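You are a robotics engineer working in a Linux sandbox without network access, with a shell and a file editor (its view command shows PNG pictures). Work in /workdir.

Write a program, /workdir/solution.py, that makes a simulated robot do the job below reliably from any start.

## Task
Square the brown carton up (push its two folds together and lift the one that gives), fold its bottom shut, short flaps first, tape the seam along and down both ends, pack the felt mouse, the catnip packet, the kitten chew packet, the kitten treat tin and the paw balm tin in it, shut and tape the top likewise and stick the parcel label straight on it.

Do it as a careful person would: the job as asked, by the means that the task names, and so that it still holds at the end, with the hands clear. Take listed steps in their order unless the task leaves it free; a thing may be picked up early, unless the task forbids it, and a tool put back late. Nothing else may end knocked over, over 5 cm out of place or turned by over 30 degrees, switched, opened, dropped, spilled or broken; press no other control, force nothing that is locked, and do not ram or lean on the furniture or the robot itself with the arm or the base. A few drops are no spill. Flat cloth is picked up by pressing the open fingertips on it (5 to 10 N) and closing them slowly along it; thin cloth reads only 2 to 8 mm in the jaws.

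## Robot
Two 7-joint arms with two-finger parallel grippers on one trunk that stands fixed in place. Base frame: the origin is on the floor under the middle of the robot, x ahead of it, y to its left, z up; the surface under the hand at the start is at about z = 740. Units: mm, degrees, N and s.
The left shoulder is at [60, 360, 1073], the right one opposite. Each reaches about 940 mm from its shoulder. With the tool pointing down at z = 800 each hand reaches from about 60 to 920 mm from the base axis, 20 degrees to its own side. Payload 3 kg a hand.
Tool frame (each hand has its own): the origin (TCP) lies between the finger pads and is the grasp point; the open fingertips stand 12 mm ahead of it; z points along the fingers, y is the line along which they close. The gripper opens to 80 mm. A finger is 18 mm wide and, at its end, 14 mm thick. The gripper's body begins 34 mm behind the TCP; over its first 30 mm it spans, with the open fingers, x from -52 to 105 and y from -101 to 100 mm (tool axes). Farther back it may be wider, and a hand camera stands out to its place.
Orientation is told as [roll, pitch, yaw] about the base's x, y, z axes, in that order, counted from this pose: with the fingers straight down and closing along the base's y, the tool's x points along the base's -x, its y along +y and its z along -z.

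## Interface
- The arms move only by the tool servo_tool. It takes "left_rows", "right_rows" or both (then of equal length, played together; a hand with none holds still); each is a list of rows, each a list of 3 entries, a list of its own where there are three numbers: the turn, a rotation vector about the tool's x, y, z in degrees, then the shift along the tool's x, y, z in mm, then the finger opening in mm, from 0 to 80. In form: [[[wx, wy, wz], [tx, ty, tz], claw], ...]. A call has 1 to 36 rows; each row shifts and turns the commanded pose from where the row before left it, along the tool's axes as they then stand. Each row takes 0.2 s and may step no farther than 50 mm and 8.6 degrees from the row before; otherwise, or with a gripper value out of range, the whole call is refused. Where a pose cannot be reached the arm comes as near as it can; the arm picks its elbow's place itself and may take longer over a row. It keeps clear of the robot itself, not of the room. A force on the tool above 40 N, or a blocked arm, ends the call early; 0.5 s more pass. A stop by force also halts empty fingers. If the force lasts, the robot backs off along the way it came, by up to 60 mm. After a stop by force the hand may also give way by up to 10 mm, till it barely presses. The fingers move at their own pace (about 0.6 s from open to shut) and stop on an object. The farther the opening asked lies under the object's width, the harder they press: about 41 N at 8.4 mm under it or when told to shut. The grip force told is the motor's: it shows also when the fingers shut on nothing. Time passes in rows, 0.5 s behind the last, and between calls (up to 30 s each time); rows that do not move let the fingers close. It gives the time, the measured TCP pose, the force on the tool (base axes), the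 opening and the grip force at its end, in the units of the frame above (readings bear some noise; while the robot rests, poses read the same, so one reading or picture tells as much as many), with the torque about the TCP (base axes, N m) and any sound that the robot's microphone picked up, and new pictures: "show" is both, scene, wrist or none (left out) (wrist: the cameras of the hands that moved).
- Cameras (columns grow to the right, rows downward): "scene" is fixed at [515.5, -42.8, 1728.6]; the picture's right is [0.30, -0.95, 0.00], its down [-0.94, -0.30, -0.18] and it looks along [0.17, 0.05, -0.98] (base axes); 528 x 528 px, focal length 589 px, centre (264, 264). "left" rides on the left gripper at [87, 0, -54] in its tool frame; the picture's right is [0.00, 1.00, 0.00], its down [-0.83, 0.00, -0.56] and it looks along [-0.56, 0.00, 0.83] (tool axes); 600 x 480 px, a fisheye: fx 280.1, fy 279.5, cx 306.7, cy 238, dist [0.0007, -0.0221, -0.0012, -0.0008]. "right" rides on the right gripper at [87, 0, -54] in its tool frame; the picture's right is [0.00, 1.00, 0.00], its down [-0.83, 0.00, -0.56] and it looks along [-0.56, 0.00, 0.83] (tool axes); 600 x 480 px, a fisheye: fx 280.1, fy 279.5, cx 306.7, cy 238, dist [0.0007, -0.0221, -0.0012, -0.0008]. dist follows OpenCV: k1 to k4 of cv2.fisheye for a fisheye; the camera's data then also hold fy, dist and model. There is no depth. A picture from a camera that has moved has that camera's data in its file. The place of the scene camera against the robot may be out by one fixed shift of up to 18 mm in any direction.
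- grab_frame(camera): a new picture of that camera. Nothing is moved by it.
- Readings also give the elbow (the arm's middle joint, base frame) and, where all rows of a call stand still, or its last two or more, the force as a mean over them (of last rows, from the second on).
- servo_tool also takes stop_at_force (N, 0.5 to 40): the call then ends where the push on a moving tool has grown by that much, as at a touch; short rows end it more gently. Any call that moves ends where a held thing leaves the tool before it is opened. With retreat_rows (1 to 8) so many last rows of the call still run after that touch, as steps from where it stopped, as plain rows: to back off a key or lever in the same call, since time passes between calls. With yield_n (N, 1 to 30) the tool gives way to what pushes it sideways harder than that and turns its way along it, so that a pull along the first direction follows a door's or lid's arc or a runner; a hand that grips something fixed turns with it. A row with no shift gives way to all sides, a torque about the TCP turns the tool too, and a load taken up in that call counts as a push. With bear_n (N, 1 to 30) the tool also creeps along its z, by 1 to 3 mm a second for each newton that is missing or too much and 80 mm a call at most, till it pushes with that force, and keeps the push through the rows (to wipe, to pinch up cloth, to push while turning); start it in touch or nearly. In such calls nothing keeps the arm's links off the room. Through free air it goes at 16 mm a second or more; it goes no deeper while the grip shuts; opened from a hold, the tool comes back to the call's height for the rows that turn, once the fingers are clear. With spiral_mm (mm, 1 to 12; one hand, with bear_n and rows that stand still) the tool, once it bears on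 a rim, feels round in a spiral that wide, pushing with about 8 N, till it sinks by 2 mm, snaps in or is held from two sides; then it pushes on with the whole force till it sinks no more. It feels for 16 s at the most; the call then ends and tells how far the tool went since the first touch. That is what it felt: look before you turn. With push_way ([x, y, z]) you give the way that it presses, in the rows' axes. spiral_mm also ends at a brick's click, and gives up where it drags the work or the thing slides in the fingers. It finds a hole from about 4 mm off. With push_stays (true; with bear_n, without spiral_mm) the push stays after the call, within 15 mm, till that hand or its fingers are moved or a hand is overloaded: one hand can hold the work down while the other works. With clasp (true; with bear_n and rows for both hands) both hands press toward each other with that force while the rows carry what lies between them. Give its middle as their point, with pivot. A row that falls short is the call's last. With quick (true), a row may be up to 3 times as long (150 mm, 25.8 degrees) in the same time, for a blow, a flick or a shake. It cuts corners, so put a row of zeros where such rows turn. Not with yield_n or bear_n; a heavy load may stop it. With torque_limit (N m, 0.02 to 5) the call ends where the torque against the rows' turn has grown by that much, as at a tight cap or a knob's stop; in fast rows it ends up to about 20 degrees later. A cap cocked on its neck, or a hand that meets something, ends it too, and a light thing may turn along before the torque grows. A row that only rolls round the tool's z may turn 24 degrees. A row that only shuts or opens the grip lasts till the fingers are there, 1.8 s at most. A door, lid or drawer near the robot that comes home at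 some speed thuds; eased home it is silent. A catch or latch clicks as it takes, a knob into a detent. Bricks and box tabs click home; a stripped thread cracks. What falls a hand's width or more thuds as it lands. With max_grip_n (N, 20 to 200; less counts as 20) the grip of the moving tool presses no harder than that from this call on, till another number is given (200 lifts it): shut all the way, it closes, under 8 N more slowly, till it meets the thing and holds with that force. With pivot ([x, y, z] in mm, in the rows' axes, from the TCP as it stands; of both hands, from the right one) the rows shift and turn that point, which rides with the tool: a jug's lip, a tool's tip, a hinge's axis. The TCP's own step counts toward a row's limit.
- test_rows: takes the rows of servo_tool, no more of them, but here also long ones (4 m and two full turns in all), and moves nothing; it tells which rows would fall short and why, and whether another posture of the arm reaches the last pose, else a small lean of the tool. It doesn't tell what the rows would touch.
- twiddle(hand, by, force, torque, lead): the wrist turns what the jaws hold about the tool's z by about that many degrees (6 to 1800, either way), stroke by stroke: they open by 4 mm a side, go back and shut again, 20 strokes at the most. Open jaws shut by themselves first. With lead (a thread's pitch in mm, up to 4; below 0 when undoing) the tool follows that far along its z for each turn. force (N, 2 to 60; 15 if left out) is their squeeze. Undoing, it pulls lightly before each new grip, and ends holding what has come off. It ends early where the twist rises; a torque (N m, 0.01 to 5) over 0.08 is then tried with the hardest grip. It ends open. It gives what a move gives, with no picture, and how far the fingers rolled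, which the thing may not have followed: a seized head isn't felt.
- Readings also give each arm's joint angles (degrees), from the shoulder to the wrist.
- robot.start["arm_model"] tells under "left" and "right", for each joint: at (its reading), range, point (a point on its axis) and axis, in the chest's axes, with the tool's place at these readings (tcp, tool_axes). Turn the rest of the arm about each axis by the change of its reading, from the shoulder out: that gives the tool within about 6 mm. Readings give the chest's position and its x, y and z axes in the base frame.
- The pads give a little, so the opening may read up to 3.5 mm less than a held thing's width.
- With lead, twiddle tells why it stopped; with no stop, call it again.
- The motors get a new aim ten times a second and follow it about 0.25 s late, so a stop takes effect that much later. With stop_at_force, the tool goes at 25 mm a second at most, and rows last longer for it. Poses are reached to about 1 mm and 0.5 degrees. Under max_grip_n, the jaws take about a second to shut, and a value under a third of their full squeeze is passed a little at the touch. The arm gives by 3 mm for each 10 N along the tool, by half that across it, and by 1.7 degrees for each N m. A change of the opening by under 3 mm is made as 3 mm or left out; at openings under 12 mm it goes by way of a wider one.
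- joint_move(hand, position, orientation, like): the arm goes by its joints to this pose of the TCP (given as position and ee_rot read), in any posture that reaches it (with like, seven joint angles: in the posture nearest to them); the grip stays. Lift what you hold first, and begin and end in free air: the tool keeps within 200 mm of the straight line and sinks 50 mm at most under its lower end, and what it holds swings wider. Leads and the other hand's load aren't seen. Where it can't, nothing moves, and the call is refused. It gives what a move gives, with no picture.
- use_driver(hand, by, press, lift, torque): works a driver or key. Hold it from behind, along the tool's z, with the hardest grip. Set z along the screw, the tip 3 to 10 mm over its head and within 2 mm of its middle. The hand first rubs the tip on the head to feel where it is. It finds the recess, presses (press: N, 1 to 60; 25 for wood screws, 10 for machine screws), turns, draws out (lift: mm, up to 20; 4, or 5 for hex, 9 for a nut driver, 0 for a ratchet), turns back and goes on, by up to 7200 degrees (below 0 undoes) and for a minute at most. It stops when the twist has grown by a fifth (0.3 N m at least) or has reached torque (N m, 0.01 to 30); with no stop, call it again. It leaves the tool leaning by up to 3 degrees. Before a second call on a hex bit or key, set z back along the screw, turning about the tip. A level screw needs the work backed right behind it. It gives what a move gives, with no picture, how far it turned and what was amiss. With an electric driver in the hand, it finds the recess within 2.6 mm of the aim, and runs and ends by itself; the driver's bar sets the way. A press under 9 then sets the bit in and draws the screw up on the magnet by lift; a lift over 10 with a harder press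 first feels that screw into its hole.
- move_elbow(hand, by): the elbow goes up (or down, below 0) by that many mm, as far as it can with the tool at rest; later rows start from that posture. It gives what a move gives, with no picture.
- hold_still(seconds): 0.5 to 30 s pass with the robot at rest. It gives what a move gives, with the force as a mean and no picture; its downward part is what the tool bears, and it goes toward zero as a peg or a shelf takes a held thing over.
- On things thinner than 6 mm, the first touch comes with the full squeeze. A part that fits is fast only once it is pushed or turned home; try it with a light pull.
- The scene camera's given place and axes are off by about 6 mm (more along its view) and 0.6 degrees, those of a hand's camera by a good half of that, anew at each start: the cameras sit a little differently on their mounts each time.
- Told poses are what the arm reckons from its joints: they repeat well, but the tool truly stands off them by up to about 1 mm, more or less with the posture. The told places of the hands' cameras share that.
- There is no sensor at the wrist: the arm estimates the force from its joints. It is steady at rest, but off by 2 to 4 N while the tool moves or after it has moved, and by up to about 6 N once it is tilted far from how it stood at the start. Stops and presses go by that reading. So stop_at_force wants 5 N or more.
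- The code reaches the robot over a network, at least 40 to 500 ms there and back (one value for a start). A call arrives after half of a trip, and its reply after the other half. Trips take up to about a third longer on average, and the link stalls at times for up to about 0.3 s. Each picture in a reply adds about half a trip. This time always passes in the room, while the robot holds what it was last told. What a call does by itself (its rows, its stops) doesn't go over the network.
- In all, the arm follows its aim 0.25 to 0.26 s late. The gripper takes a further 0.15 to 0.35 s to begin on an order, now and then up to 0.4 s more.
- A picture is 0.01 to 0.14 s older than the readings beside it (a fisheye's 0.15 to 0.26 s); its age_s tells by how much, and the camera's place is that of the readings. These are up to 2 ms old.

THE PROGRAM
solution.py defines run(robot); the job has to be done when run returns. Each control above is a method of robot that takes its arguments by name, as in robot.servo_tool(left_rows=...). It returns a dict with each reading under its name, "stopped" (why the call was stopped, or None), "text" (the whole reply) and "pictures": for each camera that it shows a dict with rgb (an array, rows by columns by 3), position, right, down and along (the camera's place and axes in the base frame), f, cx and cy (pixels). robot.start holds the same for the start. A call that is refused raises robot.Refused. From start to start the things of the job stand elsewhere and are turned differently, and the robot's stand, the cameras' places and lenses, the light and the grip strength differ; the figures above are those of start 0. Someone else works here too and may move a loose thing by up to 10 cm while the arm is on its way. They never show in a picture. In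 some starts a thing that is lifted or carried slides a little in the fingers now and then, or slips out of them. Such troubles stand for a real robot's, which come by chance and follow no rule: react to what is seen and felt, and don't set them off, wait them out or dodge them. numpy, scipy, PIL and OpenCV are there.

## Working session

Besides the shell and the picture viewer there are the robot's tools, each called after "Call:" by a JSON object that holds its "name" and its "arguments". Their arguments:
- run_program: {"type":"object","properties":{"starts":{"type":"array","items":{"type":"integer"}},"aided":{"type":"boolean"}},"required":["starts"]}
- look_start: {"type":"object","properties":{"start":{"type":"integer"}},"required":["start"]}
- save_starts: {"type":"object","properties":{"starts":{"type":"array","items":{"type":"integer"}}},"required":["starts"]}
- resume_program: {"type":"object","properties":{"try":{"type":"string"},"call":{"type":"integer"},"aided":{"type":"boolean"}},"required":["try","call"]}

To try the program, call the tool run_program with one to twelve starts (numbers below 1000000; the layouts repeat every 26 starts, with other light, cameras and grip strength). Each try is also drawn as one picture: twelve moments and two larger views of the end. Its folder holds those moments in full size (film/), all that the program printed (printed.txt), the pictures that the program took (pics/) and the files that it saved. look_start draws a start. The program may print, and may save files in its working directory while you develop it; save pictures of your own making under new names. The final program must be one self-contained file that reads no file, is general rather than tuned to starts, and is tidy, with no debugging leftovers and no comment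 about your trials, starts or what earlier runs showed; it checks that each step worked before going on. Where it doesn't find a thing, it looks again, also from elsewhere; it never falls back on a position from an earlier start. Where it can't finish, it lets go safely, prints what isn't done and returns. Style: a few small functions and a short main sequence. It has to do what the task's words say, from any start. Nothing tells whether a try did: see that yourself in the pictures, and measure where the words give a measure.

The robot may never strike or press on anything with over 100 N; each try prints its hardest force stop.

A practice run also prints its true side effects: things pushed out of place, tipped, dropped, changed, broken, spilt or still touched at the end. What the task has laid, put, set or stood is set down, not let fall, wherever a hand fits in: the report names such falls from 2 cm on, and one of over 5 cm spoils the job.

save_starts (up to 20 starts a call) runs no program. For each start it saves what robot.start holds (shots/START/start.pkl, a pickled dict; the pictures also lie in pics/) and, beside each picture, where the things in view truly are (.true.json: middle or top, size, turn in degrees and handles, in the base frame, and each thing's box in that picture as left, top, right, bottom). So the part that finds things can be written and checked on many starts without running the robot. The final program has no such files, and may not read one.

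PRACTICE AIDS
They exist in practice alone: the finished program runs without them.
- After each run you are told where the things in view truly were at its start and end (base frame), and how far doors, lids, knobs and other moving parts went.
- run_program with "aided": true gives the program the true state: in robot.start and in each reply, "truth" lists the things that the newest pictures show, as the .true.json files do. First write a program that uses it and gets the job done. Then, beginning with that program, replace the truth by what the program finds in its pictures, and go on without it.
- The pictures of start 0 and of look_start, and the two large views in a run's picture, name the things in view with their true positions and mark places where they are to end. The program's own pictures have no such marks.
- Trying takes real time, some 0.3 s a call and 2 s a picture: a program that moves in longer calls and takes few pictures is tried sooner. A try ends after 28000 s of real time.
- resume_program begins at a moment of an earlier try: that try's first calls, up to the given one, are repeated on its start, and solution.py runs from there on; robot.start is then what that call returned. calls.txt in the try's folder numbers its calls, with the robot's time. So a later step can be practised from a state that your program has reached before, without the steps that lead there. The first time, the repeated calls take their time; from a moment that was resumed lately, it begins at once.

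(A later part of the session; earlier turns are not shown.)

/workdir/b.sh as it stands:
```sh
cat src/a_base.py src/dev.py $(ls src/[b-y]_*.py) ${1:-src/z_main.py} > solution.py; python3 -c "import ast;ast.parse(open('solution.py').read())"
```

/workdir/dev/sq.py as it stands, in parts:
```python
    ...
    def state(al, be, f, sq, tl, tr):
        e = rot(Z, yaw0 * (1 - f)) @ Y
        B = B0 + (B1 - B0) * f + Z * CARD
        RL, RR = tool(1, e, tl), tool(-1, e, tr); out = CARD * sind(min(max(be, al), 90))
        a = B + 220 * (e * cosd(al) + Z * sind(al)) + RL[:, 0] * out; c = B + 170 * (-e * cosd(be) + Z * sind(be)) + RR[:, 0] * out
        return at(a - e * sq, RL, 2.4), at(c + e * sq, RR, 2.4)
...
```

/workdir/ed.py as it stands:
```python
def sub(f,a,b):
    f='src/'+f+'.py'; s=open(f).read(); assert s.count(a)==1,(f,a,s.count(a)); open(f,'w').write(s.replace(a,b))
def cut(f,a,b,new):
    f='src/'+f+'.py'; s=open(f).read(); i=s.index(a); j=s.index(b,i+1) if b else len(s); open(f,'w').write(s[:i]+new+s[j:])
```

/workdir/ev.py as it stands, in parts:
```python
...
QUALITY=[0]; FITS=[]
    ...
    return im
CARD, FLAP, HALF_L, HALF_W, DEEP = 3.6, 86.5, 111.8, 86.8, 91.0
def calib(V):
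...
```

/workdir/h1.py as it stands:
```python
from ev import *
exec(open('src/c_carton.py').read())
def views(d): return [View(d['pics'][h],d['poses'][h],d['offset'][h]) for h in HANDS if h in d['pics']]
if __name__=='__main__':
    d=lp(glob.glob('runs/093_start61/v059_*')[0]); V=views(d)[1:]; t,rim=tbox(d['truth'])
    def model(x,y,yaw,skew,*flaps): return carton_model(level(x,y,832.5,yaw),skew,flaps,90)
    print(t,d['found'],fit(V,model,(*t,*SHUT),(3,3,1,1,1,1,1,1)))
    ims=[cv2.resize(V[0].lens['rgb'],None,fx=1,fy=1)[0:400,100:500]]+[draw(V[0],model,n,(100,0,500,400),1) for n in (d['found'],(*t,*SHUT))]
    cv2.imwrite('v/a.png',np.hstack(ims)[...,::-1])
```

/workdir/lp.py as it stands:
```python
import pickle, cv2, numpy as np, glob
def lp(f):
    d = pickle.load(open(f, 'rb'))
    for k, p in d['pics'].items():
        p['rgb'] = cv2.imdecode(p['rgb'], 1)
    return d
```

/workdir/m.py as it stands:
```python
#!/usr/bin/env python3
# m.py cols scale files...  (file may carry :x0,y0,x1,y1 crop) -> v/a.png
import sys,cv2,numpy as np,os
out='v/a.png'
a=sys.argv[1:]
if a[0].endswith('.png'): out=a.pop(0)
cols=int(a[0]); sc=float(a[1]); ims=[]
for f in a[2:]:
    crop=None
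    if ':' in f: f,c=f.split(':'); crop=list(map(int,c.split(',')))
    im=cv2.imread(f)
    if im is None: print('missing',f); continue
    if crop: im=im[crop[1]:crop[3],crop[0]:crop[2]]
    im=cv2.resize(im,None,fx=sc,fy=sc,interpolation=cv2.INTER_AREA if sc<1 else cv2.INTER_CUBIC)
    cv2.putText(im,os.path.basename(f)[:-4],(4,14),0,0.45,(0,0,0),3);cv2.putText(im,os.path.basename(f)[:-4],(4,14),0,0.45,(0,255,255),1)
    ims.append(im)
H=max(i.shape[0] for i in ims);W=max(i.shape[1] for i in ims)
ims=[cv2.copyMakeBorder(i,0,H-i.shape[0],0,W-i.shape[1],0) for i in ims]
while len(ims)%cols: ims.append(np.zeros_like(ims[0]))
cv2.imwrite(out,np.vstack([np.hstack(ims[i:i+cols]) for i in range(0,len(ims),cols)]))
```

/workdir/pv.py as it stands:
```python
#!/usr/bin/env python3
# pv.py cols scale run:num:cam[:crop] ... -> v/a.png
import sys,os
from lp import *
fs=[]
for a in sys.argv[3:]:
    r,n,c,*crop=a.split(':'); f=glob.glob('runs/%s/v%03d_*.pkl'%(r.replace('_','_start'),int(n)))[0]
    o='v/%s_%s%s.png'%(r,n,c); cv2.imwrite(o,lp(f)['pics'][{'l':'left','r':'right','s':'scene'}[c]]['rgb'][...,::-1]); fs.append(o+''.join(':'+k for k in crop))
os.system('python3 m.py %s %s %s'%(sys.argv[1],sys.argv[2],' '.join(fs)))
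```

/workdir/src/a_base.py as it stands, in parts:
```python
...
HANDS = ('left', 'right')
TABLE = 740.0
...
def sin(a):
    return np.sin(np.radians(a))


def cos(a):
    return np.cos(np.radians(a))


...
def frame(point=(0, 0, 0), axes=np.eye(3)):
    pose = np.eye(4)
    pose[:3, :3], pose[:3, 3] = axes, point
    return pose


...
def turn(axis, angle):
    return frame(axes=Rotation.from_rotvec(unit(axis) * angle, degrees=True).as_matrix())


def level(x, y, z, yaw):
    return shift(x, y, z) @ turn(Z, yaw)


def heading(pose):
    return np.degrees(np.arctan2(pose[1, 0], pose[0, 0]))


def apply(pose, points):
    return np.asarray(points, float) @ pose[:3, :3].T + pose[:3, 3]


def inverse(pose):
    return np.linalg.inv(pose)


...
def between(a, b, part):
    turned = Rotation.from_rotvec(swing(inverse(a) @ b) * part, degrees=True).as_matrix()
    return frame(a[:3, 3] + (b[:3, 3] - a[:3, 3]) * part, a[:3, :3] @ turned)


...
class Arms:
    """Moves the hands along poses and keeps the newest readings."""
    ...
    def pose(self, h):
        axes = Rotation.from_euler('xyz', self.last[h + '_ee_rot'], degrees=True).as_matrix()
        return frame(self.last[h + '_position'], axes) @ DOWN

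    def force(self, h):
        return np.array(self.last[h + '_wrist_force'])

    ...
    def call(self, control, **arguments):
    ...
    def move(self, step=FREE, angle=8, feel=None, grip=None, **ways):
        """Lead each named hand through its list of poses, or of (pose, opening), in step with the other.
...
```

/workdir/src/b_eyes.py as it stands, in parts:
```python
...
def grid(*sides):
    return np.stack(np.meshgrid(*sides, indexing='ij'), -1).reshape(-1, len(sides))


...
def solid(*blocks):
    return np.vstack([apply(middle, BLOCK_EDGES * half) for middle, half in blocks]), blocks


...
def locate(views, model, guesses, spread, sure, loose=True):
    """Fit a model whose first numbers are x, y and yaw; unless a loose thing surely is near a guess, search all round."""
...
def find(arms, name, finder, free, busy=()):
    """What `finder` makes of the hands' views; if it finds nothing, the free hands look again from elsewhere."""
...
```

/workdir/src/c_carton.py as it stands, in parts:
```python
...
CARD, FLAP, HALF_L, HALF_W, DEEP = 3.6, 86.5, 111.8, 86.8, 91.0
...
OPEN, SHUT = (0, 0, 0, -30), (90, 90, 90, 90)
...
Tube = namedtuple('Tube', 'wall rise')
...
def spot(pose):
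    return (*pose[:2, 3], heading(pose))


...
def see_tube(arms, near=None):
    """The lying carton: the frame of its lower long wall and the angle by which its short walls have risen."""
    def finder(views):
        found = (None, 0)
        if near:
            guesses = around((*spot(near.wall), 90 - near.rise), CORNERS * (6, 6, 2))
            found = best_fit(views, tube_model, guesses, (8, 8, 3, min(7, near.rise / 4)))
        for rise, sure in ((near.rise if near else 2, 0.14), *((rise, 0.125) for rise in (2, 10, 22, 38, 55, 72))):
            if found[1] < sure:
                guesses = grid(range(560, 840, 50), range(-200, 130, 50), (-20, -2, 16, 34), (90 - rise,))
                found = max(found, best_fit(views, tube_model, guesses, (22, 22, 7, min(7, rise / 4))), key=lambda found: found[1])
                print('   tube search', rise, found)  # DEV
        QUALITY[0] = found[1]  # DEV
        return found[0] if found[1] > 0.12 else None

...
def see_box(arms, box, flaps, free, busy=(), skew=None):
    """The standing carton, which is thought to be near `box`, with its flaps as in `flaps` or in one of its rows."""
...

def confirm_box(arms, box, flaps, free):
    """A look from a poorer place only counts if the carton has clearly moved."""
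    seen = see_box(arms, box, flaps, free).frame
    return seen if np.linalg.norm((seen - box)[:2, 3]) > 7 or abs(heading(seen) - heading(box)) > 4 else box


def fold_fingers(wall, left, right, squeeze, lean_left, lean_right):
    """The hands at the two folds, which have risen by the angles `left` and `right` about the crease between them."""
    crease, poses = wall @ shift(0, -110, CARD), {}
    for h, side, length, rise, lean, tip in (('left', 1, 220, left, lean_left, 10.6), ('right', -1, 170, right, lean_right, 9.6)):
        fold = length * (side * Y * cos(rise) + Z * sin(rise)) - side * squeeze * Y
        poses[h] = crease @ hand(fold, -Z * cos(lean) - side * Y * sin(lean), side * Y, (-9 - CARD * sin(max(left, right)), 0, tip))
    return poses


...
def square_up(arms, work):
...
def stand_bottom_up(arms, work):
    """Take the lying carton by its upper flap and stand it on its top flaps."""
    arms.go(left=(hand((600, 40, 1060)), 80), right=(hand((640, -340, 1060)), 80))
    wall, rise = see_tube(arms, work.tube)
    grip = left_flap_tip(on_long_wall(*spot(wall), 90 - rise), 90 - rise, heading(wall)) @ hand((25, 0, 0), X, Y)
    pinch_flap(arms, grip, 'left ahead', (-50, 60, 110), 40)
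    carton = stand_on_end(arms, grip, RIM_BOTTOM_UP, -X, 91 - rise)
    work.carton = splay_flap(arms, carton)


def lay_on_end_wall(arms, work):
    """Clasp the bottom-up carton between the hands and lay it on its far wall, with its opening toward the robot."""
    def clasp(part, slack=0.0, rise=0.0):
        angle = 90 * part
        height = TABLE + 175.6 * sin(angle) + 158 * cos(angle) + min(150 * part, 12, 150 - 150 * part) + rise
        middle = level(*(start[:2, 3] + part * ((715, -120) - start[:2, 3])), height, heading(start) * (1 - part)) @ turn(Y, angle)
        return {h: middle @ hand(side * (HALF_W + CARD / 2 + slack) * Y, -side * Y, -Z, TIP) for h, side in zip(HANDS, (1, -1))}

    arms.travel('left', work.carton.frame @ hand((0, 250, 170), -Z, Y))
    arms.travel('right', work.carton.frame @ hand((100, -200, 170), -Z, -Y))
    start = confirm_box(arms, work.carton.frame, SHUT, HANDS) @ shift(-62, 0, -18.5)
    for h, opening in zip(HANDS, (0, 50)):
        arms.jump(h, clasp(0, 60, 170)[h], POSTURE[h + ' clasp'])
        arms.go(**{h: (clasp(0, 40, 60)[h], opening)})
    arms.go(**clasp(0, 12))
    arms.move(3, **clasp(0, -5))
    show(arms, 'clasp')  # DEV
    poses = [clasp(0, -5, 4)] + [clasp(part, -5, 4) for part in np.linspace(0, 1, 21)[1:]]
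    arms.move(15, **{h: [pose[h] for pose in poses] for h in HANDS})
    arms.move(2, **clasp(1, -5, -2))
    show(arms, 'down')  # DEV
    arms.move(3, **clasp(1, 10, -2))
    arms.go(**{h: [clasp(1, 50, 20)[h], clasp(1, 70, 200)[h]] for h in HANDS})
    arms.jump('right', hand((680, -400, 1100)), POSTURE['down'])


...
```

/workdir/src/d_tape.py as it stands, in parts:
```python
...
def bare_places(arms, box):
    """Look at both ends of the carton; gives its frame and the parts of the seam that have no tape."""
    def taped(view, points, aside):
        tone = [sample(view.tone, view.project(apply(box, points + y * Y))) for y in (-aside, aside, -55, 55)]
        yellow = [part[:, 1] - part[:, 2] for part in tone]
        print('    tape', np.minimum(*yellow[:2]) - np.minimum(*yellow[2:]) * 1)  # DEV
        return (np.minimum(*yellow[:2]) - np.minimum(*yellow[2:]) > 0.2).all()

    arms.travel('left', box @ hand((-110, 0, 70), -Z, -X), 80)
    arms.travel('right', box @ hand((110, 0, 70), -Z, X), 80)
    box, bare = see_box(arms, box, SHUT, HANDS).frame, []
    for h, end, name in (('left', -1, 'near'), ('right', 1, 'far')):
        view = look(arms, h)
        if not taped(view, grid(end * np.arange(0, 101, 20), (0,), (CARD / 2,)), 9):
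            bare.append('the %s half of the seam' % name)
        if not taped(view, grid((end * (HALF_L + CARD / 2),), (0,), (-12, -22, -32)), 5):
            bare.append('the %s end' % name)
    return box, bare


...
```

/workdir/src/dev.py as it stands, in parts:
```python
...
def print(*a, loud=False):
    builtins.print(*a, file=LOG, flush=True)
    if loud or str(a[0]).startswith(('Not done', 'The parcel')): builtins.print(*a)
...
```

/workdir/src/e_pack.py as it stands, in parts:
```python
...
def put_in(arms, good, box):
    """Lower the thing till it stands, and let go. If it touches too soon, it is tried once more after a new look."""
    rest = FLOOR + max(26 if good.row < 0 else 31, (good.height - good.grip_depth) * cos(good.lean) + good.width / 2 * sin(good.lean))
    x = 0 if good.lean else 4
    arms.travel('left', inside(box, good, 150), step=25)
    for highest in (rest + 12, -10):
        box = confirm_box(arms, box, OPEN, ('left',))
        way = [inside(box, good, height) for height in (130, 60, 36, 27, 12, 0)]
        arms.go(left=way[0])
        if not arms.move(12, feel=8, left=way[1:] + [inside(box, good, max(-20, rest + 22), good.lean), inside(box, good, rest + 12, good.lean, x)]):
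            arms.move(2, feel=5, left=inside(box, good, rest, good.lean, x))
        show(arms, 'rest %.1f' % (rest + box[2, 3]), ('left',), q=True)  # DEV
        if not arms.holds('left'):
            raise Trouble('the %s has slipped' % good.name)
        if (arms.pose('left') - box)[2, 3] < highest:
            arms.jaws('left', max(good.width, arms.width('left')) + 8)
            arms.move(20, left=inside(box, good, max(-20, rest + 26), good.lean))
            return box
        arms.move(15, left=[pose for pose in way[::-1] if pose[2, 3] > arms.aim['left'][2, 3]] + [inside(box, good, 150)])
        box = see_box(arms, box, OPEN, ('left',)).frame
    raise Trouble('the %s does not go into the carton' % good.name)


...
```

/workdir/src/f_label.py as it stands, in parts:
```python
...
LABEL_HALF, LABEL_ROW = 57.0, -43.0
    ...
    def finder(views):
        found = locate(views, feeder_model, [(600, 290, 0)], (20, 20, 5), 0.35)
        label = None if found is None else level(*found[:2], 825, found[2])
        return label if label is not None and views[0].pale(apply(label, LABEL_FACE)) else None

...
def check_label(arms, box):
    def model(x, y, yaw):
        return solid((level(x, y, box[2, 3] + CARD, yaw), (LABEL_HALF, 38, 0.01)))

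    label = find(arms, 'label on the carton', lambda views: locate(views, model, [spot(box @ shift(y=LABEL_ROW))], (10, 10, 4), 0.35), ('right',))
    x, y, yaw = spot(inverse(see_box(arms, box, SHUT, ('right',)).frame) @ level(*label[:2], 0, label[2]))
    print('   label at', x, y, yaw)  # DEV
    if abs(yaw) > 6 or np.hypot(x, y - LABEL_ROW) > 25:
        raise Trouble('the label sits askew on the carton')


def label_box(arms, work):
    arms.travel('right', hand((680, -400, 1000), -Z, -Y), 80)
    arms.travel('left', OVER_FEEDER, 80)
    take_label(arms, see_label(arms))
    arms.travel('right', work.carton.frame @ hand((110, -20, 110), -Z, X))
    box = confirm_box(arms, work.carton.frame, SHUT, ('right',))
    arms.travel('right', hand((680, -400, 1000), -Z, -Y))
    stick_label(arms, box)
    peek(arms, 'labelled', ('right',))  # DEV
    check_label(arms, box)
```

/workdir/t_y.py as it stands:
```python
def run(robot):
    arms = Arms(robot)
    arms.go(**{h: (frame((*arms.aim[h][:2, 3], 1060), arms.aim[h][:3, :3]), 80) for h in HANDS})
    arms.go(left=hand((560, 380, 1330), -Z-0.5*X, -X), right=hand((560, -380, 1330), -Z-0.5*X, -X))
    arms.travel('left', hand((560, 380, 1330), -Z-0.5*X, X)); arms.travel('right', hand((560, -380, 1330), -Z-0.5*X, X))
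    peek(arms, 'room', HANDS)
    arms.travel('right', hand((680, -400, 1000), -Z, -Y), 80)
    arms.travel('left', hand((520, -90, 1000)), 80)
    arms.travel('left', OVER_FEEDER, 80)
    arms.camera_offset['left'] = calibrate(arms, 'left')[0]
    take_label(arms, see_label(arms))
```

```bash
cd /workdir && cat > e1.py <<'E'
from ed import *
cut('c_carton','def confirm_box','def fold_fingers','''def see_parcel(arms, box, free):
    """The frame of the taped carton, which looks like a block with a band round it."""
    def model(x, y, yaw, skew):
        middle = level(x, y, (box[2, 3] + TABLE) / 2, yaw) @ frame(axes=np.column_stack([X, Y + X * sin(skew), Z]))
        half = np.array([HALF_L, HALF_W, (box[2, 3] - TABLE) / 2]) + CARD / 2
        return solid((middle, half), (middle, (half[0], TAPE / 2, half[2])))

    x, y, yaw, _ = find(arms, 'carton', lambda views: locate(views, model, [(*spot(box), 0)], (8, 8, 3, 2), 0.2), free)
    return level(x, y, box[2, 3], yaw)


def unless_moved(box, seen):
    """A look from a poorer place only counts if the carton has clearly moved."""
    return seen if np.linalg.norm((seen - box)[:2, 3]) > 7 or abs(heading(seen) - heading(box)) > 4 else box


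''')
sub('c_carton',"CARD, FLAP, HALF_L, HALF_W, DEEP = 3.6, 86.5, 111.8, 86.8, 91.0","CARD, FLAP, HALF_L, HALF_W, DEEP, TAPE = 3.6, 86.5, 111.8, 86.8, 91.0, 48.0")
sub('c_carton',"confirm_box(arms, work.carton.frame, SHUT, HANDS)","unless_moved(work.carton.frame, see_parcel(arms, work.carton.frame, HANDS))")
sub('e_pack',"confirm_box(arms, box, OPEN, ('left',))","unless_moved(box, see_box(arms, box, OPEN, ('left',)).frame)")
sub('f_label',"confirm_box(arms, work.carton.frame, SHUT, ('right',))","unless_moved(work.carton.frame, see_parcel(arms, work.carton.frame, ('right',)))")
sub('f_label',"see_box(arms, box, SHUT, ('right',)).frame","see_parcel(arms, box, ('right',))")
sub('f_label',"np.hypot(x, y - LABEL_ROW) > 25","np.hypot(x / 2, y - LABEL_ROW) > 10")
sub('d_tape',"see_box(arms, box, SHUT, HANDS).frame","see_parcel(arms, box, HANDS)")
E
python3 e1.py; cat t_y_094.py; cat runs/094*/log.txt runs/094*/printed.txt | cut -c1-200; head -40 runs/093_start60/log.txt | cut -c1-200
```

```text
def run(robot):
    arms = Arms(robot); arms.claw = dict(left=50, right=50)
    tube = Tube(level(739.7, 27.1, TABLE, -20.4), 2.2); goal = level(660, -105, TABLE, 0)
    keys = ((0, 0, 0, 0, -2, 4, -15), (7, 0, 0, 0, 11, 4, -15), (10, 0, 0, 4, 12, 4, -10), (6, 0, 0, 10, 10, 4, -3), (7, 0, 0, 20, 8, 4, 0),
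            (8, 0.4, 2, 35, 7, 4, 0), (10, 1, 2, 50, 4, 5, 0), (10, 1, 25, 60, 2, 15, 5))
    states = np.vstack([np.linspace(a[1:], b[1:], b[0] + 1)[1:] for a, b in zip(keys, keys[1:])])
    poses = [fold_fingers(between(tube.wall, goal, state[0]), *np.maximum(state[1:], first_touch(tube, -2))) for state in states]
    cuts = (0, 7, 17, 23, 30, 34, 36, 38, 41, 44, 48, 53)
    for a, b in zip(cuts, cuts[1:]):
        arms.move(**{h: [pose[h] for pose in poses[a:b]] for h in HANDS})
        for c in ('scene', 'left', 'right'): arms.call('grab_frame', camera=c)
        T = SEEN['truth']; c = T['brown carton']; rise = [e['now'] if 'back' not in k else 180 - e['now'] for k, e in T.items() if k.endswith('wall')][0]
        W = level(*c['centre'][:2], TABLE, c['yaw'] + 90)
        R = apply(W, (0, -110 - 170 * cos(rise), CARD + 170 * sin(rise))); L = apply(W, (0, 110, CARD))
        print(states[b - 1], 'rise', rise, 'z', c['centre'][2], 'yaw', round(heading(W) - heading(between(tube.wall, goal, states[b - 1][0]))), 'R', apply(inverse(arms.pose('right')), R), 'L', apply(inverse(arms.pose('left')), L), arms.force('left'), arms.force('right'), loud=True)
        report(arms, 'x', None)
[  0.   0.   0.  11.   4. -15.] rise 2.0 z 743.0 yaw 0 R [-8.9  0.4  2.7] L [-8.8 -1.7 12.7] [ 6.3 16.9  2.9] [ -6.7 -20.7   2.6]
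SEE 1 #4 t=39 x None q0.00 err  
[  0.   0.   4.  12.   4. -10.] rise 5.1 z 742.0 yaw 0 R [-9.2  0.6  3.9] L [-8.9 -1.2 11.5] [ 9.1 17.3 -0.4] [ -8.2 -21.3   0.1]
SEE 2 #8 t=42 x None q0.00 err  
[ 0.  0. 10. 10.  4. -3.] rise 11.3 z 742.0 yaw 0 R [-8.9  0.3  4.6] L [-9.3 -0.8 11.3] [ 7.3 14.7 -0.8] [ -7.  -17.3   1.4]
SEE 3 #12 t=45 x None q0.00 err  
[ 0.  0. 20.  8.  4.  0.] rise 23.2 z 742.0 yaw 0 R [-10.    1.2   0.6] L [-9.8 -2.4 10.9] [ 6.  11.8 -2. ] [ -3.5 -11.2   0.7]
SEE 4 #16 t=48 x None q0.00 err  
[ 0.2  1.  27.5  7.5  4.   0. ] rise 32.3 z 743.0 yaw 0 R [-11.7   1.7  -1.6] L [-10.   -2.6  13.5] [ 3.   7.6 -2.4] [-2.4 -8.2  1.9]
SEE 5 #20 t=50 x None q0.00 err  
[ 0.3  1.5 31.2  7.2  4.   0. ] rise 36.4 z 744.0 yaw 0 R [-12.7   1.1  -2.5] L [-10.3  -2.2  15.6] [ 3.1  6.5 -2.2] [-1.9 -6.1  1. ]
SEE 6 #24 t=52 x None q0.00 err  
[ 0.4  2.  35.   7.   4.   0. ] rise 40.9 z 745.0 yaw 0 R [-14.5   1.6  -3.1] L [-9.7 -2.2 17.7] [ 2.5  4.1 -3.1] [-1.6 -6.1  1.8]
SEE 7 #28 t=54 x None q0.00 err  
[ 0.6  2.  39.5  6.1  4.3  0. ] rise 45.2 z 745.0 yaw 0 R [-15.    4.8  -3.2] L [-10.5  -1.3  17.3] [1.8 2.5 0.7] [-1.1 -4.7 -0.3]
SEE 8 #32 t=56 x None q0.00 err  
[ 0.8  2.  44.   5.2  4.6  0. ] rise 49.6 z 745.0 yaw 0 R [-14.6   3.2  -1.8] L [-11.5  -2.6  17.6] [ 1.1  2.  -1.7] [ 0.5 -3.6 -1. ]
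SEE 9 #36 t=58 x None q0.00 err  
[ 1.  2. 50.  4.  5.  0.] rise 53.7 z 746.0 yaw 0 R [-12.8   2.4   2.7] L [-11.   -2.6  17.5] [ 0.4  1.  -0.9] [-0.5 -2.1 -0.8]
SEE 10 #40 t=60 x None q0.00 err  
[ 1.  13.5 55.   3.  10.   2.5] rise 18.4 z 742.0 yaw 4 R [24.  -9.3 93.3] L [ 37.4 -18.1  53.4] [ 0.9  0.4 -1.8] [ 0.  -3.3 -1.1]
SEE 11 #44 t=62 x None q0.00 err  
[  0.   0.   0.  11.   4. -15.] rise 2.0 z 743.0 yaw 0 R [-8.9  0.4  2.7] L [-8.8 -1.7 12.7] [ 6.3 16.9  2.9] [ -6.7 -20.7   2.6]
[  0.   0.   4.  12.   4. -10.] rise 5.1 z 742.0 yaw 0 R [-9.2  0.6  3.9] L [-8.9 -1.2 11.5] [ 9.1 17.3 -0.4] [ -8.2 -21.3   0.1]
[ 0.  0. 10. 10.  4. -3.] rise 11.3 z 742.0 yaw 0 R [-8.9  0.3  4.6] L [-9.3 -0.8 11.3] [ 7.3 14.7 -0.8] [ -7.  -17.3   1.4]
[ 0.  0. 20.  8.  4.  0.] rise 23.2 z 742.0 yaw 0 R [-10.    1.2   0.6] L [-9.8 -2.4 10.9] [ 6.  11.8 -2. ] [ -3.5 -11.2   0.7]
[ 0.2  1.  27.5  7.5  4.   0. ] rise 32.3 z 743.0 yaw 0 R [-11.7   1.7  -1.6] L [-10.   -2.6  13.5] [ 3.   7.6 -2.4] [-2.4 -8.2  1.9]
[ 0.3  1.5 31.2  7.2  4.   0. ] rise 36.4 z 744.0 yaw 0 R [-12.7   1.1  -2.5] L [-10.3  -2.2  15.6] [ 3.1  6.5 -2.2] [-1.9 -6.1  1. ]
[ 0.4  2.  35.   7.   4.   0. ] rise 40.9 z 745.0 yaw 0 R [-14.5   1.6  -3.1] L [-9.7 -2.2 17.7] [ 2.5  4.1 -3.1] [-1.6 -6.1  1.8]
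[ 0.6  2.  39.5  6.1  4.3  0. ] rise 45.2 z 745.0 yaw 0 R [-15.    4.8  -3.2] L [-10.5  -1.3  17.3] [1.8 2.5 0.7] [-1.1 -4.7 -0.3]
[ 0.8  2.  44.   5.2  4.6  0. ] rise 49.6 z 745.0 yaw 0 R [-14.6   3.2  -1.8] L [-11.5  -2.6  17.6] [ 1.1  2.  -1.7] [ 0.5 -3.6 -1. ]
[ 1.  2. 50.  4.  5.  0.] rise 53.7 z 746.0 yaw 0 R [-12.8   2.4   2.7] L [-11.   -2.6  17.5] [ 0.4  1.  -0.9] [-0.5 -2.1 -0.8]
[ 1.  13.5 55.   3.  10.   2.5] rise 18.4 z 742.0 yaw 4 R [24.  -9.3 93.3] L [ 37.4 -18.1  53.4] [ 0.9  0.4 -1.8] [ 0.  -3.3 -1.1]
STEP #0 t=0 look round
  cal {'left': array([-3.4,  1.2,  6.2]), 'right': array([-1.8, -2.6, -1.3])}
SEE 1 #7 t=5 label [632.2 345.7  -0.5] q0.43 err [-0.8 -1.3] 
SEE 2 #8 t=5 tape gun [ 976.2 -425.8   10.5] q0.30 err [-3.2  0. ] 
STEP #9 t=5 square the carton up
   tube search 2 (array([738. ,  27.7, -20.6,  87.8]), np.float64(0.19606312576544183))
SEE 3 #12 t=12 lying carton [738.   27.7 -20.6  87.8] q0.20 err [-1.   0.7  0.4] 
   room [9, 61] 16
   way [0. 0. 0.]
SEE 4 #15 t=27 lying carton [739.7  27.1 -20.4  87.8] q0.16 err [0.7 0.1 0.6] 
   room [9, 60] 17
seat 4.0 #18 t=33 l[782.1 142.8 754. ] F[ 1.8 -1.3  0.7] w50
seat 4.0 #20 t=37 r[ 638.  -244.2  755.7] F[ 0.1  0.  -0.5] w50
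   tube search 73 (array([559.6, 131.2,  -0.6,  21. ]), np.float64(0.1368671570969868))
SEE 5 #30 t=71 lying carton [559.6 131.2  -0.6  21. ] q0.14 err [-108.4  225.2   -0.6] 
STEP #30 t=71 stand it bottom up
   tube search 69.00434385383485 (array([560.4, 134.2,  -0.6,  21.9]), np.float64(0.1326008411205677))
SEE 6 #33 t=84 lying carton [560.4 134.2  -0.6  21.9] q0.13 err [-107.6  228.2   -0.6] 
   #34 tight left [  29  -18   27  169 -120   68   71] jump
FAILED #37 t=106 the flap is not in the fingers | pinch_flap:651 < stand_bottom_up:695
end #37 t=106 l[453.1  72.4 902.7] F[ 0.1 -2.9  1.3] w0 q[  28   19   26  152 -128   90   77] r[ 639.3 -340.1 1059.8] F[ 0.  -0.3 -0.1] w80 q[-16   6  19 113  -2  61   3]
SEE 7 #40 t=106 failed None q0.00 err  
While trying to stand it bottom up: the flap is not in the fingers.
STEP #46 t=118 stand it bottom up
   tube search 69.00434385383485 (array([559.2, 131.9,  -0.8,  19.5]), np.float64(0.1401255648536359))
SEE 8 #49 t=121 lying carton [559.2 131.9  -0.8  19.5] q0.14 err [-108.8  225.9   -0.8] 
   #50 tight left [  40  -18   16  170 -122   70   70] jump
FAILED #53 t=144 the flap is not in the fingers | pinch_flap:651 < stand_bottom_up:695
end #53 t=144 l[452.5  76.5 905.5] F[ 1.6 -3.2  2.6] w0 q[  39   17   15  153 -127   87   78] r[ 639.8 -339.5 1060.4] F[ 0.1 -1.4  0.2] w80 q[-15   6  18 112  -3  62   4]
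SEE 9 #56 t=144 failed None q0.00 err  
While trying to stand it bottom up: the flap is not in the fingers.
STEP #62 t=157 stand it bottom up
   tube search 69.00434385383485 (array([559.2, 131.5,  -0.1,  20.8]), np.float64(0.1326874110204774))
SEE 10 #65 t=160 lying carton [559.2 131.5  -0.1  20.8] q0.13 err [-108.8  225.5   -0.1] 
   #66 tight left [  28  -19   29  169 -119   68   71] jump
FAILED #69 t=184 the flap is not in the fingers | pinch_flap:651 < stand_bottom_up:695
end #69 t=184 l[450.8  70.4 904.8] F[-0.1 -2.   2. ] w0 q[  27   19   27  152 -128   90   76] r[ 639.3 -339.3 1060.5] F[-0.1 -0.7  0. ] w80 q[-15   6  17 112  -2  62   3]
SEE 11 #72 t=184 failed None q0.00 err  
While trying to stand it bottom up: the flap is not in the fingers.
STEP #78 t=196 stand it bottom up
```

```bash
cd /workdir && cat > t_v.py <<'E'
def run(robot):
    arms = Arms(robot); arms.claw = dict(left=50, right=50)
    tube = Tube(level(739.7, 27.1, TABLE, -20.4), 2.2); goal = level(660, -105, TABLE, 0)
    keys = ((0, 0, 0, 0, -2, 4, -15), (7, 0, 0, 0, 11, 4, -15), (10, 0, 0, 4, 12, 4, -10), (6, 0, 0, 10, 10, 4, -3), KEYS)
    states = np.vstack([np.linspace(a[1:], b[1:], b[0] + 1)[1:] for a, b in zip(keys, keys[1:])])
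    poses = [fold_fingers(between(tube.wall, goal, state[0]), *state[1:]) for state in states]
    cuts = (0, 23, 30, 34, 38, 43, 48, 50, 53, 58, 64, 70, 78)
    for a, b in zip(cuts, cuts[1:]):
        arms.move(**{h: [pose[h] for pose in poses[a:b]] for h in HANDS})
        for c in ('left', 'right'): arms.call('grab_frame', camera=c)
        T = SEEN['truth']
        if 'brown carton' not in T: arms.call('grab_frame', camera='scene')
        if 'brown carton' not in T: continue
        c = T['brown carton']; rise = [e['now'] if 'back' not in k else 180 - e['now'] for k, e in T.items() if k.endswith('wall')][0]
        up = np.degrees(np.arcsin((c['centre'][2] - 741.8) / 110))
        W = level(*c['centre'], c['yaw'] + 90) @ turn(X, up)
        R = apply(W, (0, -110 - 170 * cos(rise), 1.8 + 170 * sin(rise))); L = apply(W, (0, 110, 1.8))
        print(states[b - 1], 'rise', rise, 'up %.1f' % up, c.get('tilt'), 'yaw', round(heading(W) - heading(between(tube.wall, goal, states[b - 1][0]))), 'R', apply(inverse(arms.pose('right')), R), 'L', apply(inverse(arms.pose('left')), L), arms.force('left')[1:], arms.force('right')[1:])
        SEEN['truth'] = {}
E
cat > tv.sh <<'E'
sed "s/KEYS/$1/" t_v.py > t_y.py; sh b.sh t_y.py
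E
sh tv.sh "(7, 0, 0, 20, 8, 4, -3), (8, 0.4, 0.3, 35, 6, 4, -8), (10, 1, 0.3, 50, 4, 5, -12), (10, 1, 25, 60, 2, 15, 0), (12, 1, 58, 62, 1, 18, 15), (8, 1, 66, 72, 1, 28, 24)"
```

```text
(no output)
```

Call:
{"name": "resume_program", "arguments": {"try": "093_start60", "call": 20, "aided": true}}

```text
start 60: the program ran to its end; ended at 66 s after 36 calls; force stops 0; side effects: gift is still touched; gift right is still touched; gift back is still touched; gift left is still touched; picture: runs/096_start60/film.png
truly, at the start (base frame, mm): brown carton middle [739.0, 27.0, 742.0], turned -111.0 degrees; felt mouse middle [711.0, 223.0, 762.0], turned 0.0 degrees; brown carton inside top [702.0, 41.0, 828.0], turned -111.0 degrees; catnip packet middle [886.0, 363.0, 766.0], turned -88.0 degrees; kitten chew packet middle [802.0, 365.0, 767.0], turned -93.0 degrees; kitten treat tin middle [886.0, 243.0, 771.0], turned -90.0 degrees; paw balm tin middle [806.0, 265.0, 764.0], turned -90.0 degrees; parcel label middle [633.0, 347.0, 825.0], turned -90.0 degrees; brown carton back bottom flap middle [596.0, -100.0, 752.0], turned to 0.0 degrees (shut 90.0, open 0.0); brown carton right bottom flap middle [591.0, -125.0, 745.0], turned to -0.0 degrees (shut 90.0, open 0.0); brown carton back wall middle [679.0, -132.0, 752.0], turned to 178.0 degrees (shut 90.0, open 0.0); brown carton back top flap middle [762.0, -163.0, 752.0], turned to 0.0 degrees (shut 90.0, open 0.0); label feeder middle [659.0, 347.0, 787.0], turned -90.0 degrees; brown carton front bottom flap middle [656.0, 59.0, 742.0], turned to 0.0 degrees (shut 90.0, open 0.0); brown carton left bottom flap middle [669.0, 81.0, 749.0], turned to 0.0 degrees (shut 90.0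, open 0.0); brown carton left wall middle [748.0, 51.0, 749.0], turned to 2.0 degrees (shut 90.0, open 0.0)
truly, at the end (base frame, mm): brown carton middle [659.0, -165.0, 843.0], turned -91.0 degrees; felt mouse middle [711.0, 223.0, 762.0], turned 0.0 degrees; brown carton inside top [619.0, -244.0, 878.0], turned -91.0 degrees; catnip packet middle [886.0, 363.0, 766.0], turned -88.0 degrees; kitten chew packet middle [802.0, 365.0, 767.0], turned -93.0 degrees; kitten treat tin middle [886.0, 243.0, 771.0], turned -90.0 degrees; paw balm tin middle [806.0, 265.0, 764.0], turned -90.0 degrees; parcel label middle [633.0, 347.0, 825.0], turned -90.0 degrees; brown carton left wall middle [659.0, -150.0, 1024.0], turned to 135.0 degrees (shut 90.0, open 0.0); brown carton right wall middle [658.0, -243.0, 822.0], turned to 135.0 degrees (shut 90.0, open 0.0); brown carton back wall middle [659.0, -228.0, 1003.0], turned to 45.0 degrees (shut 90.0, open 0.0); brown carton left top flap middle [744.0, -150.0, 1024.0], turned to 0.0 degrees (shut 90.0, open 0.0); brown carton left bottom flap middle [574.0, -149.0, 1024.0], turned to 0.0 degrees (shut 90.0, open 0.0); brown carton right top flap middle [743.0, -244.0, 822.0], turned to 0.0 degrees (shut 90.0, open 0.0); brown carton right bottom flap middle [573.0, -243.0, 822.0], turned to -0.0 degrees (shut 90.0, open 0.0); brown carton back top flap middle [747.0, -229.0, 1003.0], turned to 0.0 degrees (shut 90.0, open 0.0)
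truly, parts that move: brown carton back bottom flap turns from 90 (shut) to 0 (open) degrees: 0 at the start, 0 to 0 on the way, 0 at the end; brown carton right bottom flap turns from 90 (shut) to 0 (open) degrees: -0 at the start, -0 to -0 on the way, -0 at the end; brown carton back wall turns from 90 (shut) to 0 (open) degrees: 178 at the start, 45 to 178 on the way, 45 at the end; brown carton back top flap turns from 90 (shut) to 0 (open) degrees: 0 at the start, 0 to 0 on the way, 0 at the end; brown carton front bottom flap turns from 90 (shut) to 0 (open) degrees: 0 at the start, 0 to 0 on the way, 0 at the end; brown carton left bottom flap turns from 90 (shut) to 0 (open) degrees: 0 at the start, 0 to 0 on the way, 0 at the end; brown carton left wall turns from 90 (shut) to 0 (open) degrees: 2 at the start, 2 to 135 on the way, 135 at the end; brown carton right wall turns from 90 (shut) to 0 (open) degrees: 2 at the start, 2 to 135 on the way, 135 at the end
```

```bash
cd /workdir && cat runs/096*/log.txt
```

```text
[ 0.  0. 10. 10.  4. -3.] rise 11.5 up 0.1 0 yaw 0 R [-8.6  0.6  3.9] L [-9.6 -1.7 10.2] [13.3 -0.7] [-16.7   0.9]
[ 0.  0. 20.  8.  4. -3.] rise 22.6 up 0.1 0 yaw 0 R [-10.    0.2   2.6] L [-9.9 -1.2  9.8] [10.5 -1.2] [-12.6   1.9]
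[ 0.2  0.1 27.5  7.   4.  -5.5] rise 31.4 up 0.1 0 yaw 0 R [-10.    1.5   0.4] L [-10.6  -1.3   9.8] [ 6.1 -1.8] [-7.7  1.5]
[ 0.4  0.3 35.   6.   4.  -8. ] rise 39.2 up 0.6 0 yaw -1 R [-10.4   5.5   1. ] L [-10.6  -0.1   8.3] [ 3.9 -1.1] [-5.1  0.7]
[  0.7   0.3  42.5   5.    4.5 -10. ] rise 46.6 up 0.6 0 yaw 0 R [-10.    1.8   2.7] L [-11.8  -2.3   8.8] [ 1. -1.] [-2.9 -0.5]
[  1.    0.3  50.    4.    5.  -12. ] rise 52.2 up 1.1 1 yaw 0 R [-9.1  2.7  8.2] L [-11.5  -2.8   6.4] [ 0.4 -2.8] [-2.5 -0.6]
[ 1.   5.2 52.   3.6  7.  -9.6] rise 58.9 up 5.8 4 yaw -1 R [-8.8  6.2  7.5] L [-11.8  -0.5   7.9] [ 0.  -2.4] [-3.2 -1.5]
[ 1.  12.7 55.   3.  10.  -6. ] rise 68.4 up 13.2 11 yaw -1 R [-7.9  7.6 10. ] L [-13.6  -1.4   8.2] [-0.2  0.1] [-3.  -1.3]
[ 1. 25. 60.  2. 15.  0.] rise 84.8 up 26.0 23 yaw -1 R [-7.2  7.4 12. ] L [-14.7  -1.3   6.9] [-1.7 -2. ] [-2.4 -0.6]
[ 1.  41.5 61.   1.5 16.5  7.5] rise 102.3 up 42.4 40 yaw 0 R [-6.8  2.9 11. ] L [-15.4  -1.7   9. ] [-1.9  0.1] [-2.8 -1. ]
[ 1. 58. 62.  1. 18. 15.] rise 119.8 up 58.9 56 yaw 0 R [-7.5  3.3 10.9] L [-16.8  -1.6  11.3] [1.1 0.3] [-3.4 -0.6]
[ 1. 66. 72.  1. 28. 24.] rise 135.0 up 66.9 66 yaw -1 R [-8.8  4.3 13.6] L [-14.1  -1.3  11.3] [7.3 1.6] [-12.7  -3. ]
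```

```bash
cd /workdir && python3 - <<'E'
s=open('t_v.py').read()
s=s.replace("""        up = np.degrees(np.arcsin((c['centre'][2] - 741.8) / 110))
""","""        M = dict(right=(-110 - 85*cos(rise) - 1.8*sin(rise), 1.8 + 85*sin(rise) - 1.8*cos(rise)), left=(110 - 85*cos(rise) + 1.8*sin(rise), 1.8 + 85*sin(rise) + 1.8*cos(rise)), back=(-170*cos(rise), 3.6 + 170*sin(rise)))
        F = inverse(level(*c['centre'], c['yaw'] + 90)); ks = [k for k in M if 'brown carton %s wall' % k in T]
        m = np.array([0] + [complex(*M[k]) for k in ks]); o = np.array([0] + [complex(*apply(F, T['brown carton %s wall' % k]['centre'])[1:]) for k in ks])
        up = np.angle(((o - o.mean()) * (m - m.mean()).conj()).sum(), deg=True)
""").replace("c.get('tilt'),","'B %.1f' % (apply(W, (0, -110, 1.8))[2] - 743.6),")
open('t_v.py','w').write(s)
E
sh tv.sh "(7, 0, 0, 20, 8, 4, -2), (8, 0.4, 0.3, 35, 6, 4, -5), (10, 1, 0.3, 50, 4, 5, -6), (10, 1, 25, 60, 2, 15, 3), (12, 1, 58, 62, 1, 18, 15), (8, 1, 66, 72, 1, 28, 24)"
```

```text
(no output)
```

Call:
{"name": "resume_program", "arguments": {"try": "093_start60", "call": 20, "aided": true}}

```text
start 60: the program ran to its end; ended at 66 s after 36 calls; force stops 0; side effects: gift is still touched; gift back is still touched; gift left is still touched; picture: runs/097_start60/film.png
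truly, at the start (base frame, mm): brown carton middle [739.0, 27.0, 742.0], turned -111.0 degrees; felt mouse middle [711.0, 223.0, 762.0], turned 0.0 degrees; brown carton inside top [702.0, 41.0, 828.0], turned -111.0 degrees; catnip packet middle [886.0, 363.0, 766.0], turned -88.0 degrees; kitten chew packet middle [802.0, 365.0, 767.0], turned -93.0 degrees; kitten treat tin middle [886.0, 243.0, 771.0], turned -90.0 degrees; paw balm tin middle [806.0, 265.0, 764.0], turned -90.0 degrees; parcel label middle [633.0, 347.0, 825.0], turned -90.0 degrees; brown carton back bottom flap middle [596.0, -100.0, 752.0], turned to 0.0 degrees (shut 90.0, open 0.0); brown carton right bottom flap middle [591.0, -125.0, 745.0], turned to -0.0 degrees (shut 90.0, open 0.0); brown carton back wall middle [679.0, -132.0, 752.0], turned to 178.0 degrees (shut 90.0, open 0.0); brown carton back top flap middle [762.0, -163.0, 752.0], turned to 0.0 degrees (shut 90.0, open 0.0); label feeder middle [659.0, 347.0, 787.0], turned -90.0 degrees; brown carton front bottom flap middle [656.0, 59.0, 742.0], turned to 0.0 degrees (shut 90.0, open 0.0); brown carton left bottom flap middle [669.0, 81.0, 749.0], turned to 0.0 degrees (shut 90.0, open 0.0); brown carton left wall middle [748.0, 51.0, 749.0], turned to 2.0 degrees (shut 90.0, open 0.0)
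truly, at the end (base frame, mm): brown carton middle [660.0, -164.0, 842.0], turned -90.0 degrees; felt mouse middle [711.0, 223.0, 762.0], turned 0.0 degrees; brown carton inside top [620.0, -244.0, 877.0], turned -90.0 degrees; catnip packet middle [886.0, 363.0, 766.0], turned -88.0 degrees; kitten chew packet middle [802.0, 365.0, 767.0], turned -93.0 degrees; kitten treat tin middle [886.0, 243.0, 771.0], turned -90.0 degrees; paw balm tin middle [806.0, 265.0, 764.0], turned -90.0 degrees; parcel label middle [633.0, 347.0, 825.0], turned -90.0 degrees; brown carton left wall middle [660.0, -151.0, 1024.0], turned to 135.0 degrees (shut 90.0, open 0.0); brown carton right wall middle [660.0, -243.0, 821.0], turned to 135.0 degrees (shut 90.0, open 0.0); brown carton back wall middle [660.0, -230.0, 1002.0], turned to 45.0 degrees (shut 90.0, open 0.0); brown carton left top flap middle [745.0, -152.0, 1024.0], turned to 0.0 degrees (shut 90.0, open 0.0); brown carton left bottom flap middle [575.0, -151.0, 1024.0], turned to 0.0 degrees (shut 90.0, open 0.0); brown carton right top flap middle [744.0, -243.0, 821.0], turned to 0.0 degrees (shut 90.0, open 0.0); brown carton right bottom flap middle [575.0, -242.0, 821.0], turned to -0.0 degrees (shut 90.0, open 0.0); brown carton back top flap middle [749.0, -230.0, 1002.0], turned to 0.0 degrees (shut 90.0, open 0.0)
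truly, parts that move: brown carton back bottom flap turns from 90 (shut) to 0 (open) degrees: 0 at the start, 0 to 0 on the way, 0 at the end; brown carton right bottom flap turns from 90 (shut) to 0 (open) degrees: -0 at the start, -0 to -0 on the way, -0 at the end; brown carton back wall turns from 90 (shut) to 0 (open) degrees: 178 at the start, 45 to 178 on the way, 45 at the end; brown carton back top flap turns from 90 (shut) to 0 (open) degrees: 0 at the start, 0 to 0 on the way, 0 at the end; brown carton front bottom flap turns from 90 (shut) to 0 (open) degrees: 0 at the start, 0 to 0 on the way, 0 at the end; brown carton left bottom flap turns from 90 (shut) to 0 (open) degrees: 0 at the start, 0 to 0 on the way, 0 at the end; brown carton left wall turns from 90 (shut) to 0 (open) degrees: 2 at the start, 2 to 135 on the way, 135 at the end; brown carton right wall turns from 90 (shut) to 0 (open) degrees: 2 at the start, 2 to 135 on the way, 135 at the end
```

```bash
cd /workdir && cat runs/097*/log.txt
```

```text
[ 0.  0. 10. 10.  4. -3.] rise 11.5 up 0.3 B -0.4 yaw 0 R [-8.5  0.6  4.8] L [-9.6 -1.7  9.8] [13.3 -0.7] [-16.7   0.9]
[ 0.  0. 20.  8.  4. -2.] rise 22.7 up 0.3 B -0.4 yaw 0 R [-9.6  0.4  3. ] L [-10.3  -1.2   9.7] [10.1 -2.3] [-13.9   1.9]
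[ 0.2  0.1 27.5  7.   4.  -3.5] rise 31.5 up 0.2 B -0.2 yaw 0 R [-9.7  1.   0.8] L [-10.6  -1.5   9.4] [ 6.6 -2.7] [-6.7  1.5]
[ 0.4  0.3 35.   6.   4.  -5. ] rise 39.3 up 0.3 B -0.3 yaw 0 R [-10.7   1.1   0.3] L [-10.9  -1.9  10. ] [ 4.5 -0.7] [-4.7  0.8]
[ 0.7  0.3 42.5  5.   4.5 -5.5] rise 46.2 up 0.3 B 0.7 yaw 0 R [-10.8   1.8   1.9] L [-11.9  -2.4   9.4] [ 0.8 -1.6] [-3.7 -0.2]
[ 1.   0.3 50.   4.   5.  -6. ] rise 52.2 up -0.4 B 3.0 yaw 0 R [-11.7   2.1   1.6] L [-11.2  -1.2   9.4] [ 0.4 -3.1] [-2.7 -0.7]
[ 1.   5.2 52.   3.6  7.  -4.2] rise 58.8 up 4.4 B 2.8 yaw 0 R [-11.5   1.9   1.8] L [-11.1  -1.4  11.1] [-0.3 -2.4] [-3.1 -0.9]
[ 1.  12.7 55.   3.  10.  -1.5] rise 68.1 up 11.3 B 4.6 yaw 0 R [-12.3   3.2   1.9] L [-11.  -2.  11.] [-0.9  0.2] [-3.6 -1. ]
[ 1. 25. 60.  2. 15.  3.] rise 84.6 up 23.3 B 4.5 yaw 0 R [-12.7   2.1   2.6] L [-11.2  -1.4  11.3] [-1.4 -3.2] [-2.2 -0.4]
[ 1.  41.5 61.   1.5 16.5  9. ] rise 102.4 up 40.1 B 2.9 yaw -1 R [-12.1   6.6   4.2] L [-11.3  -1.9  11.4] [-1.5 -0.9] [-2.9 -0.8]
[ 1. 58. 62.  1. 18. 15.] rise 120.0 up 56.2 B 2.0 yaw 0 R [-12.4   3.4   4.6] L [-11.5  -2.1  11.7] [ 0.4 -0.5] [-3.2 -0.6]
[ 1. 66. 72.  1. 28. 24.] rise 135.0 up 66.4 B -1.7 yaw 0 R [-11.1   1.6  13.1] L [-10.8  -1.6  11.4] [5.3 1.4] [-11.6  -2.8]
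```

```bash
cd /workdir && cat > e1.py <<'E'
from ed import *
sub('c_carton',"""(7, 0, 0, 20, 8, 4, 0),
            (8, 0.4, 2, 35, 7, 4, 0), (10, 1, 2, 50, 4, 5, 0), (10, 1, 25, 60, 2, 15, 5),""","""(7, 0, 0, 20, 8, 4, -2),
            (8, 0.4, 0.3, 35, 6, 4, -5), (10, 1, 0.3, 50, 4.5, 5, -6), (10, 1, 25, 60, 2, 15, 3),""")
E
python3 e1.py; python3 - <<'E'
import glob,re,numpy as np
R=[]
for f in sorted(glob.glob('runs/07[7-9]_*/log.txt')+glob.glob('runs/08*/log.txt')+glob.glob('runs/093*/log.txt')):
    k=0
    for l in open(f):
        m=re.match(r'SEE (\d+) #\d+ t=\d+ lying carton \[(.*?)\] q(\S+) err \[(.*?)\]',l)
        if m:
            n=np.array(m[2].split(),float); e=np.array(m[4].split(),float); R.append((k,90-n[3],float(m[3]),np.abs(e[:2]).max())); k+=1
R=np.array(R); ok=R[:,3]<10
for name,s in (('first',R[:,0]==0),('flat',(R[:,0]>0)&(R[:,1]<55)),('up',R[:,1]>=55)): print(name,np.sort(R[s&ok,2])[[0,1,2,3,4,8,-1]],(s&ok).sum(),'bad',R[s&~ok,2])
E
python3 pv.py 2 1 093_60:5:l 093_60:5:r
```

```text
first [0.17 0.17 0.18 0.18 0.18 0.18 0.21] 34 bad []
flat [0.13 0.14 0.15 0.15 0.15 0.16 0.19] 46 bad []
up [0.14 0.14 0.14 0.15 0.16 0.16 0.2 ] 64 bad [0.14 0.13 0.14 0.13 0.13 0.13 0.13 0.14]
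```

View /workdir/v/a.png

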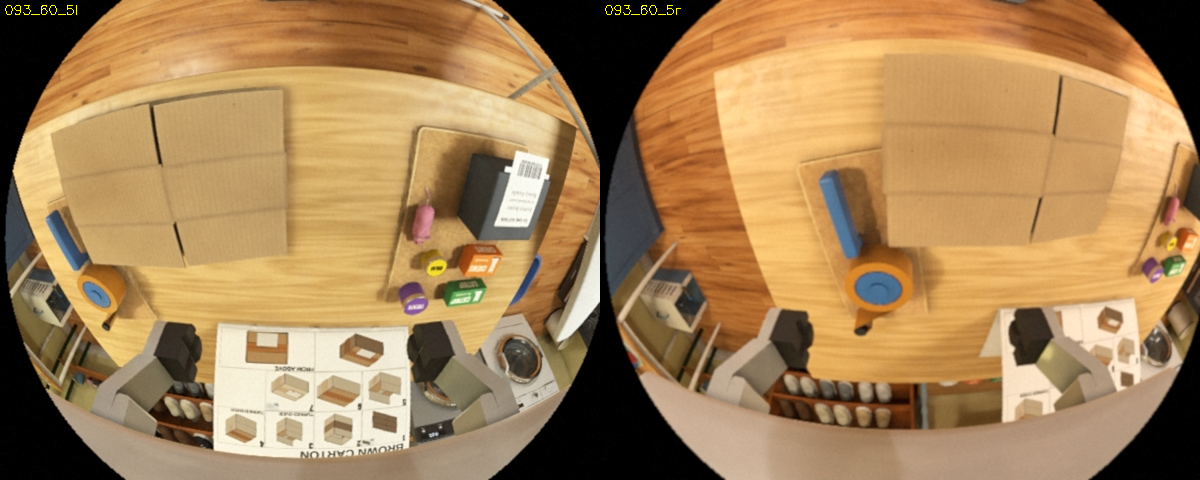

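```bash
cd /workdir && cat > e1.py <<'E'
from ed import *
cut('c_carton',"        for rise, sure in","                guesses = grid(range(560","""        for rise in (2, 10, 22, 38, 55, 70, 80) if found[1] < 0.135 else ():
            if found[1] < 0.165:
""")
sub('c_carton',"""    wall, rise = see_tube(arms, work.tube)
""","""    work.tube = see_tube(arms, work.tube)
    if work.tube.rise < 60:
        square_up(arms, work)
    wall, rise = work.tube
""")
E
python3 e1.py; cat > h3.py <<'E'
from h1 import *
import re
def find(arms,name,finder,free,busy=()): return finder(arms)
todo=[('runs/093_start60/',5)]
for f in sorted(glob.glob('runs/07[4-9]_*/log.txt')+glob.glob('runs/08*/log.txt')+glob.glob('runs/093_start5*/log.txt')):
    for l in open(f):
        m=re.match(r'SEE (\d+) #\d+ t=\d+ lying carton \[(.*?)\] q(\S+) err \[(.*?)\]',l)
        if m and float(m[3])<0.155 and '074' not in f and '076' not in f: todo.append((f[:-7],int(m[1])))
for f,n in todo:
    d=lp(glob.glob(f+'v%03d_*'%n)[0]); c=d['truth']['brown carton']; rise=[e['now'] if 'back' not in k else 180-e['now'] for k,e in d['truth'].items() if k.endswith('wall')][0]
    import io,contextlib; s=io.StringIO()
    with contextlib.redirect_stdout(s): t=see_tube(views(d))
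    print(f,n,np.array(spot(t.wall))-(*c['centre'][:2],c['yaw']+90),round(t.rise),rise,round(QUALITY[0],3),re.findall(r'float64\((0\.\d\d\d)',s.getvalue()))
E
time python3 h3.py
```

```text
Traceback (most recent call last):
  File "/workdir/h3.py", line 12, in <module>
    with contextlib.redirect_stdout(s): t=see_tube(views(d))
                                          ~~~~~~~~^^^^^^^^^^
  File "<string>", line 72, in see_tube
  File "<string>", line 168, in find
AttributeError: 'list' object has no attribute 'aim'

real	0m0.340s
user	0m0.498s
sys	0m0.032s
```

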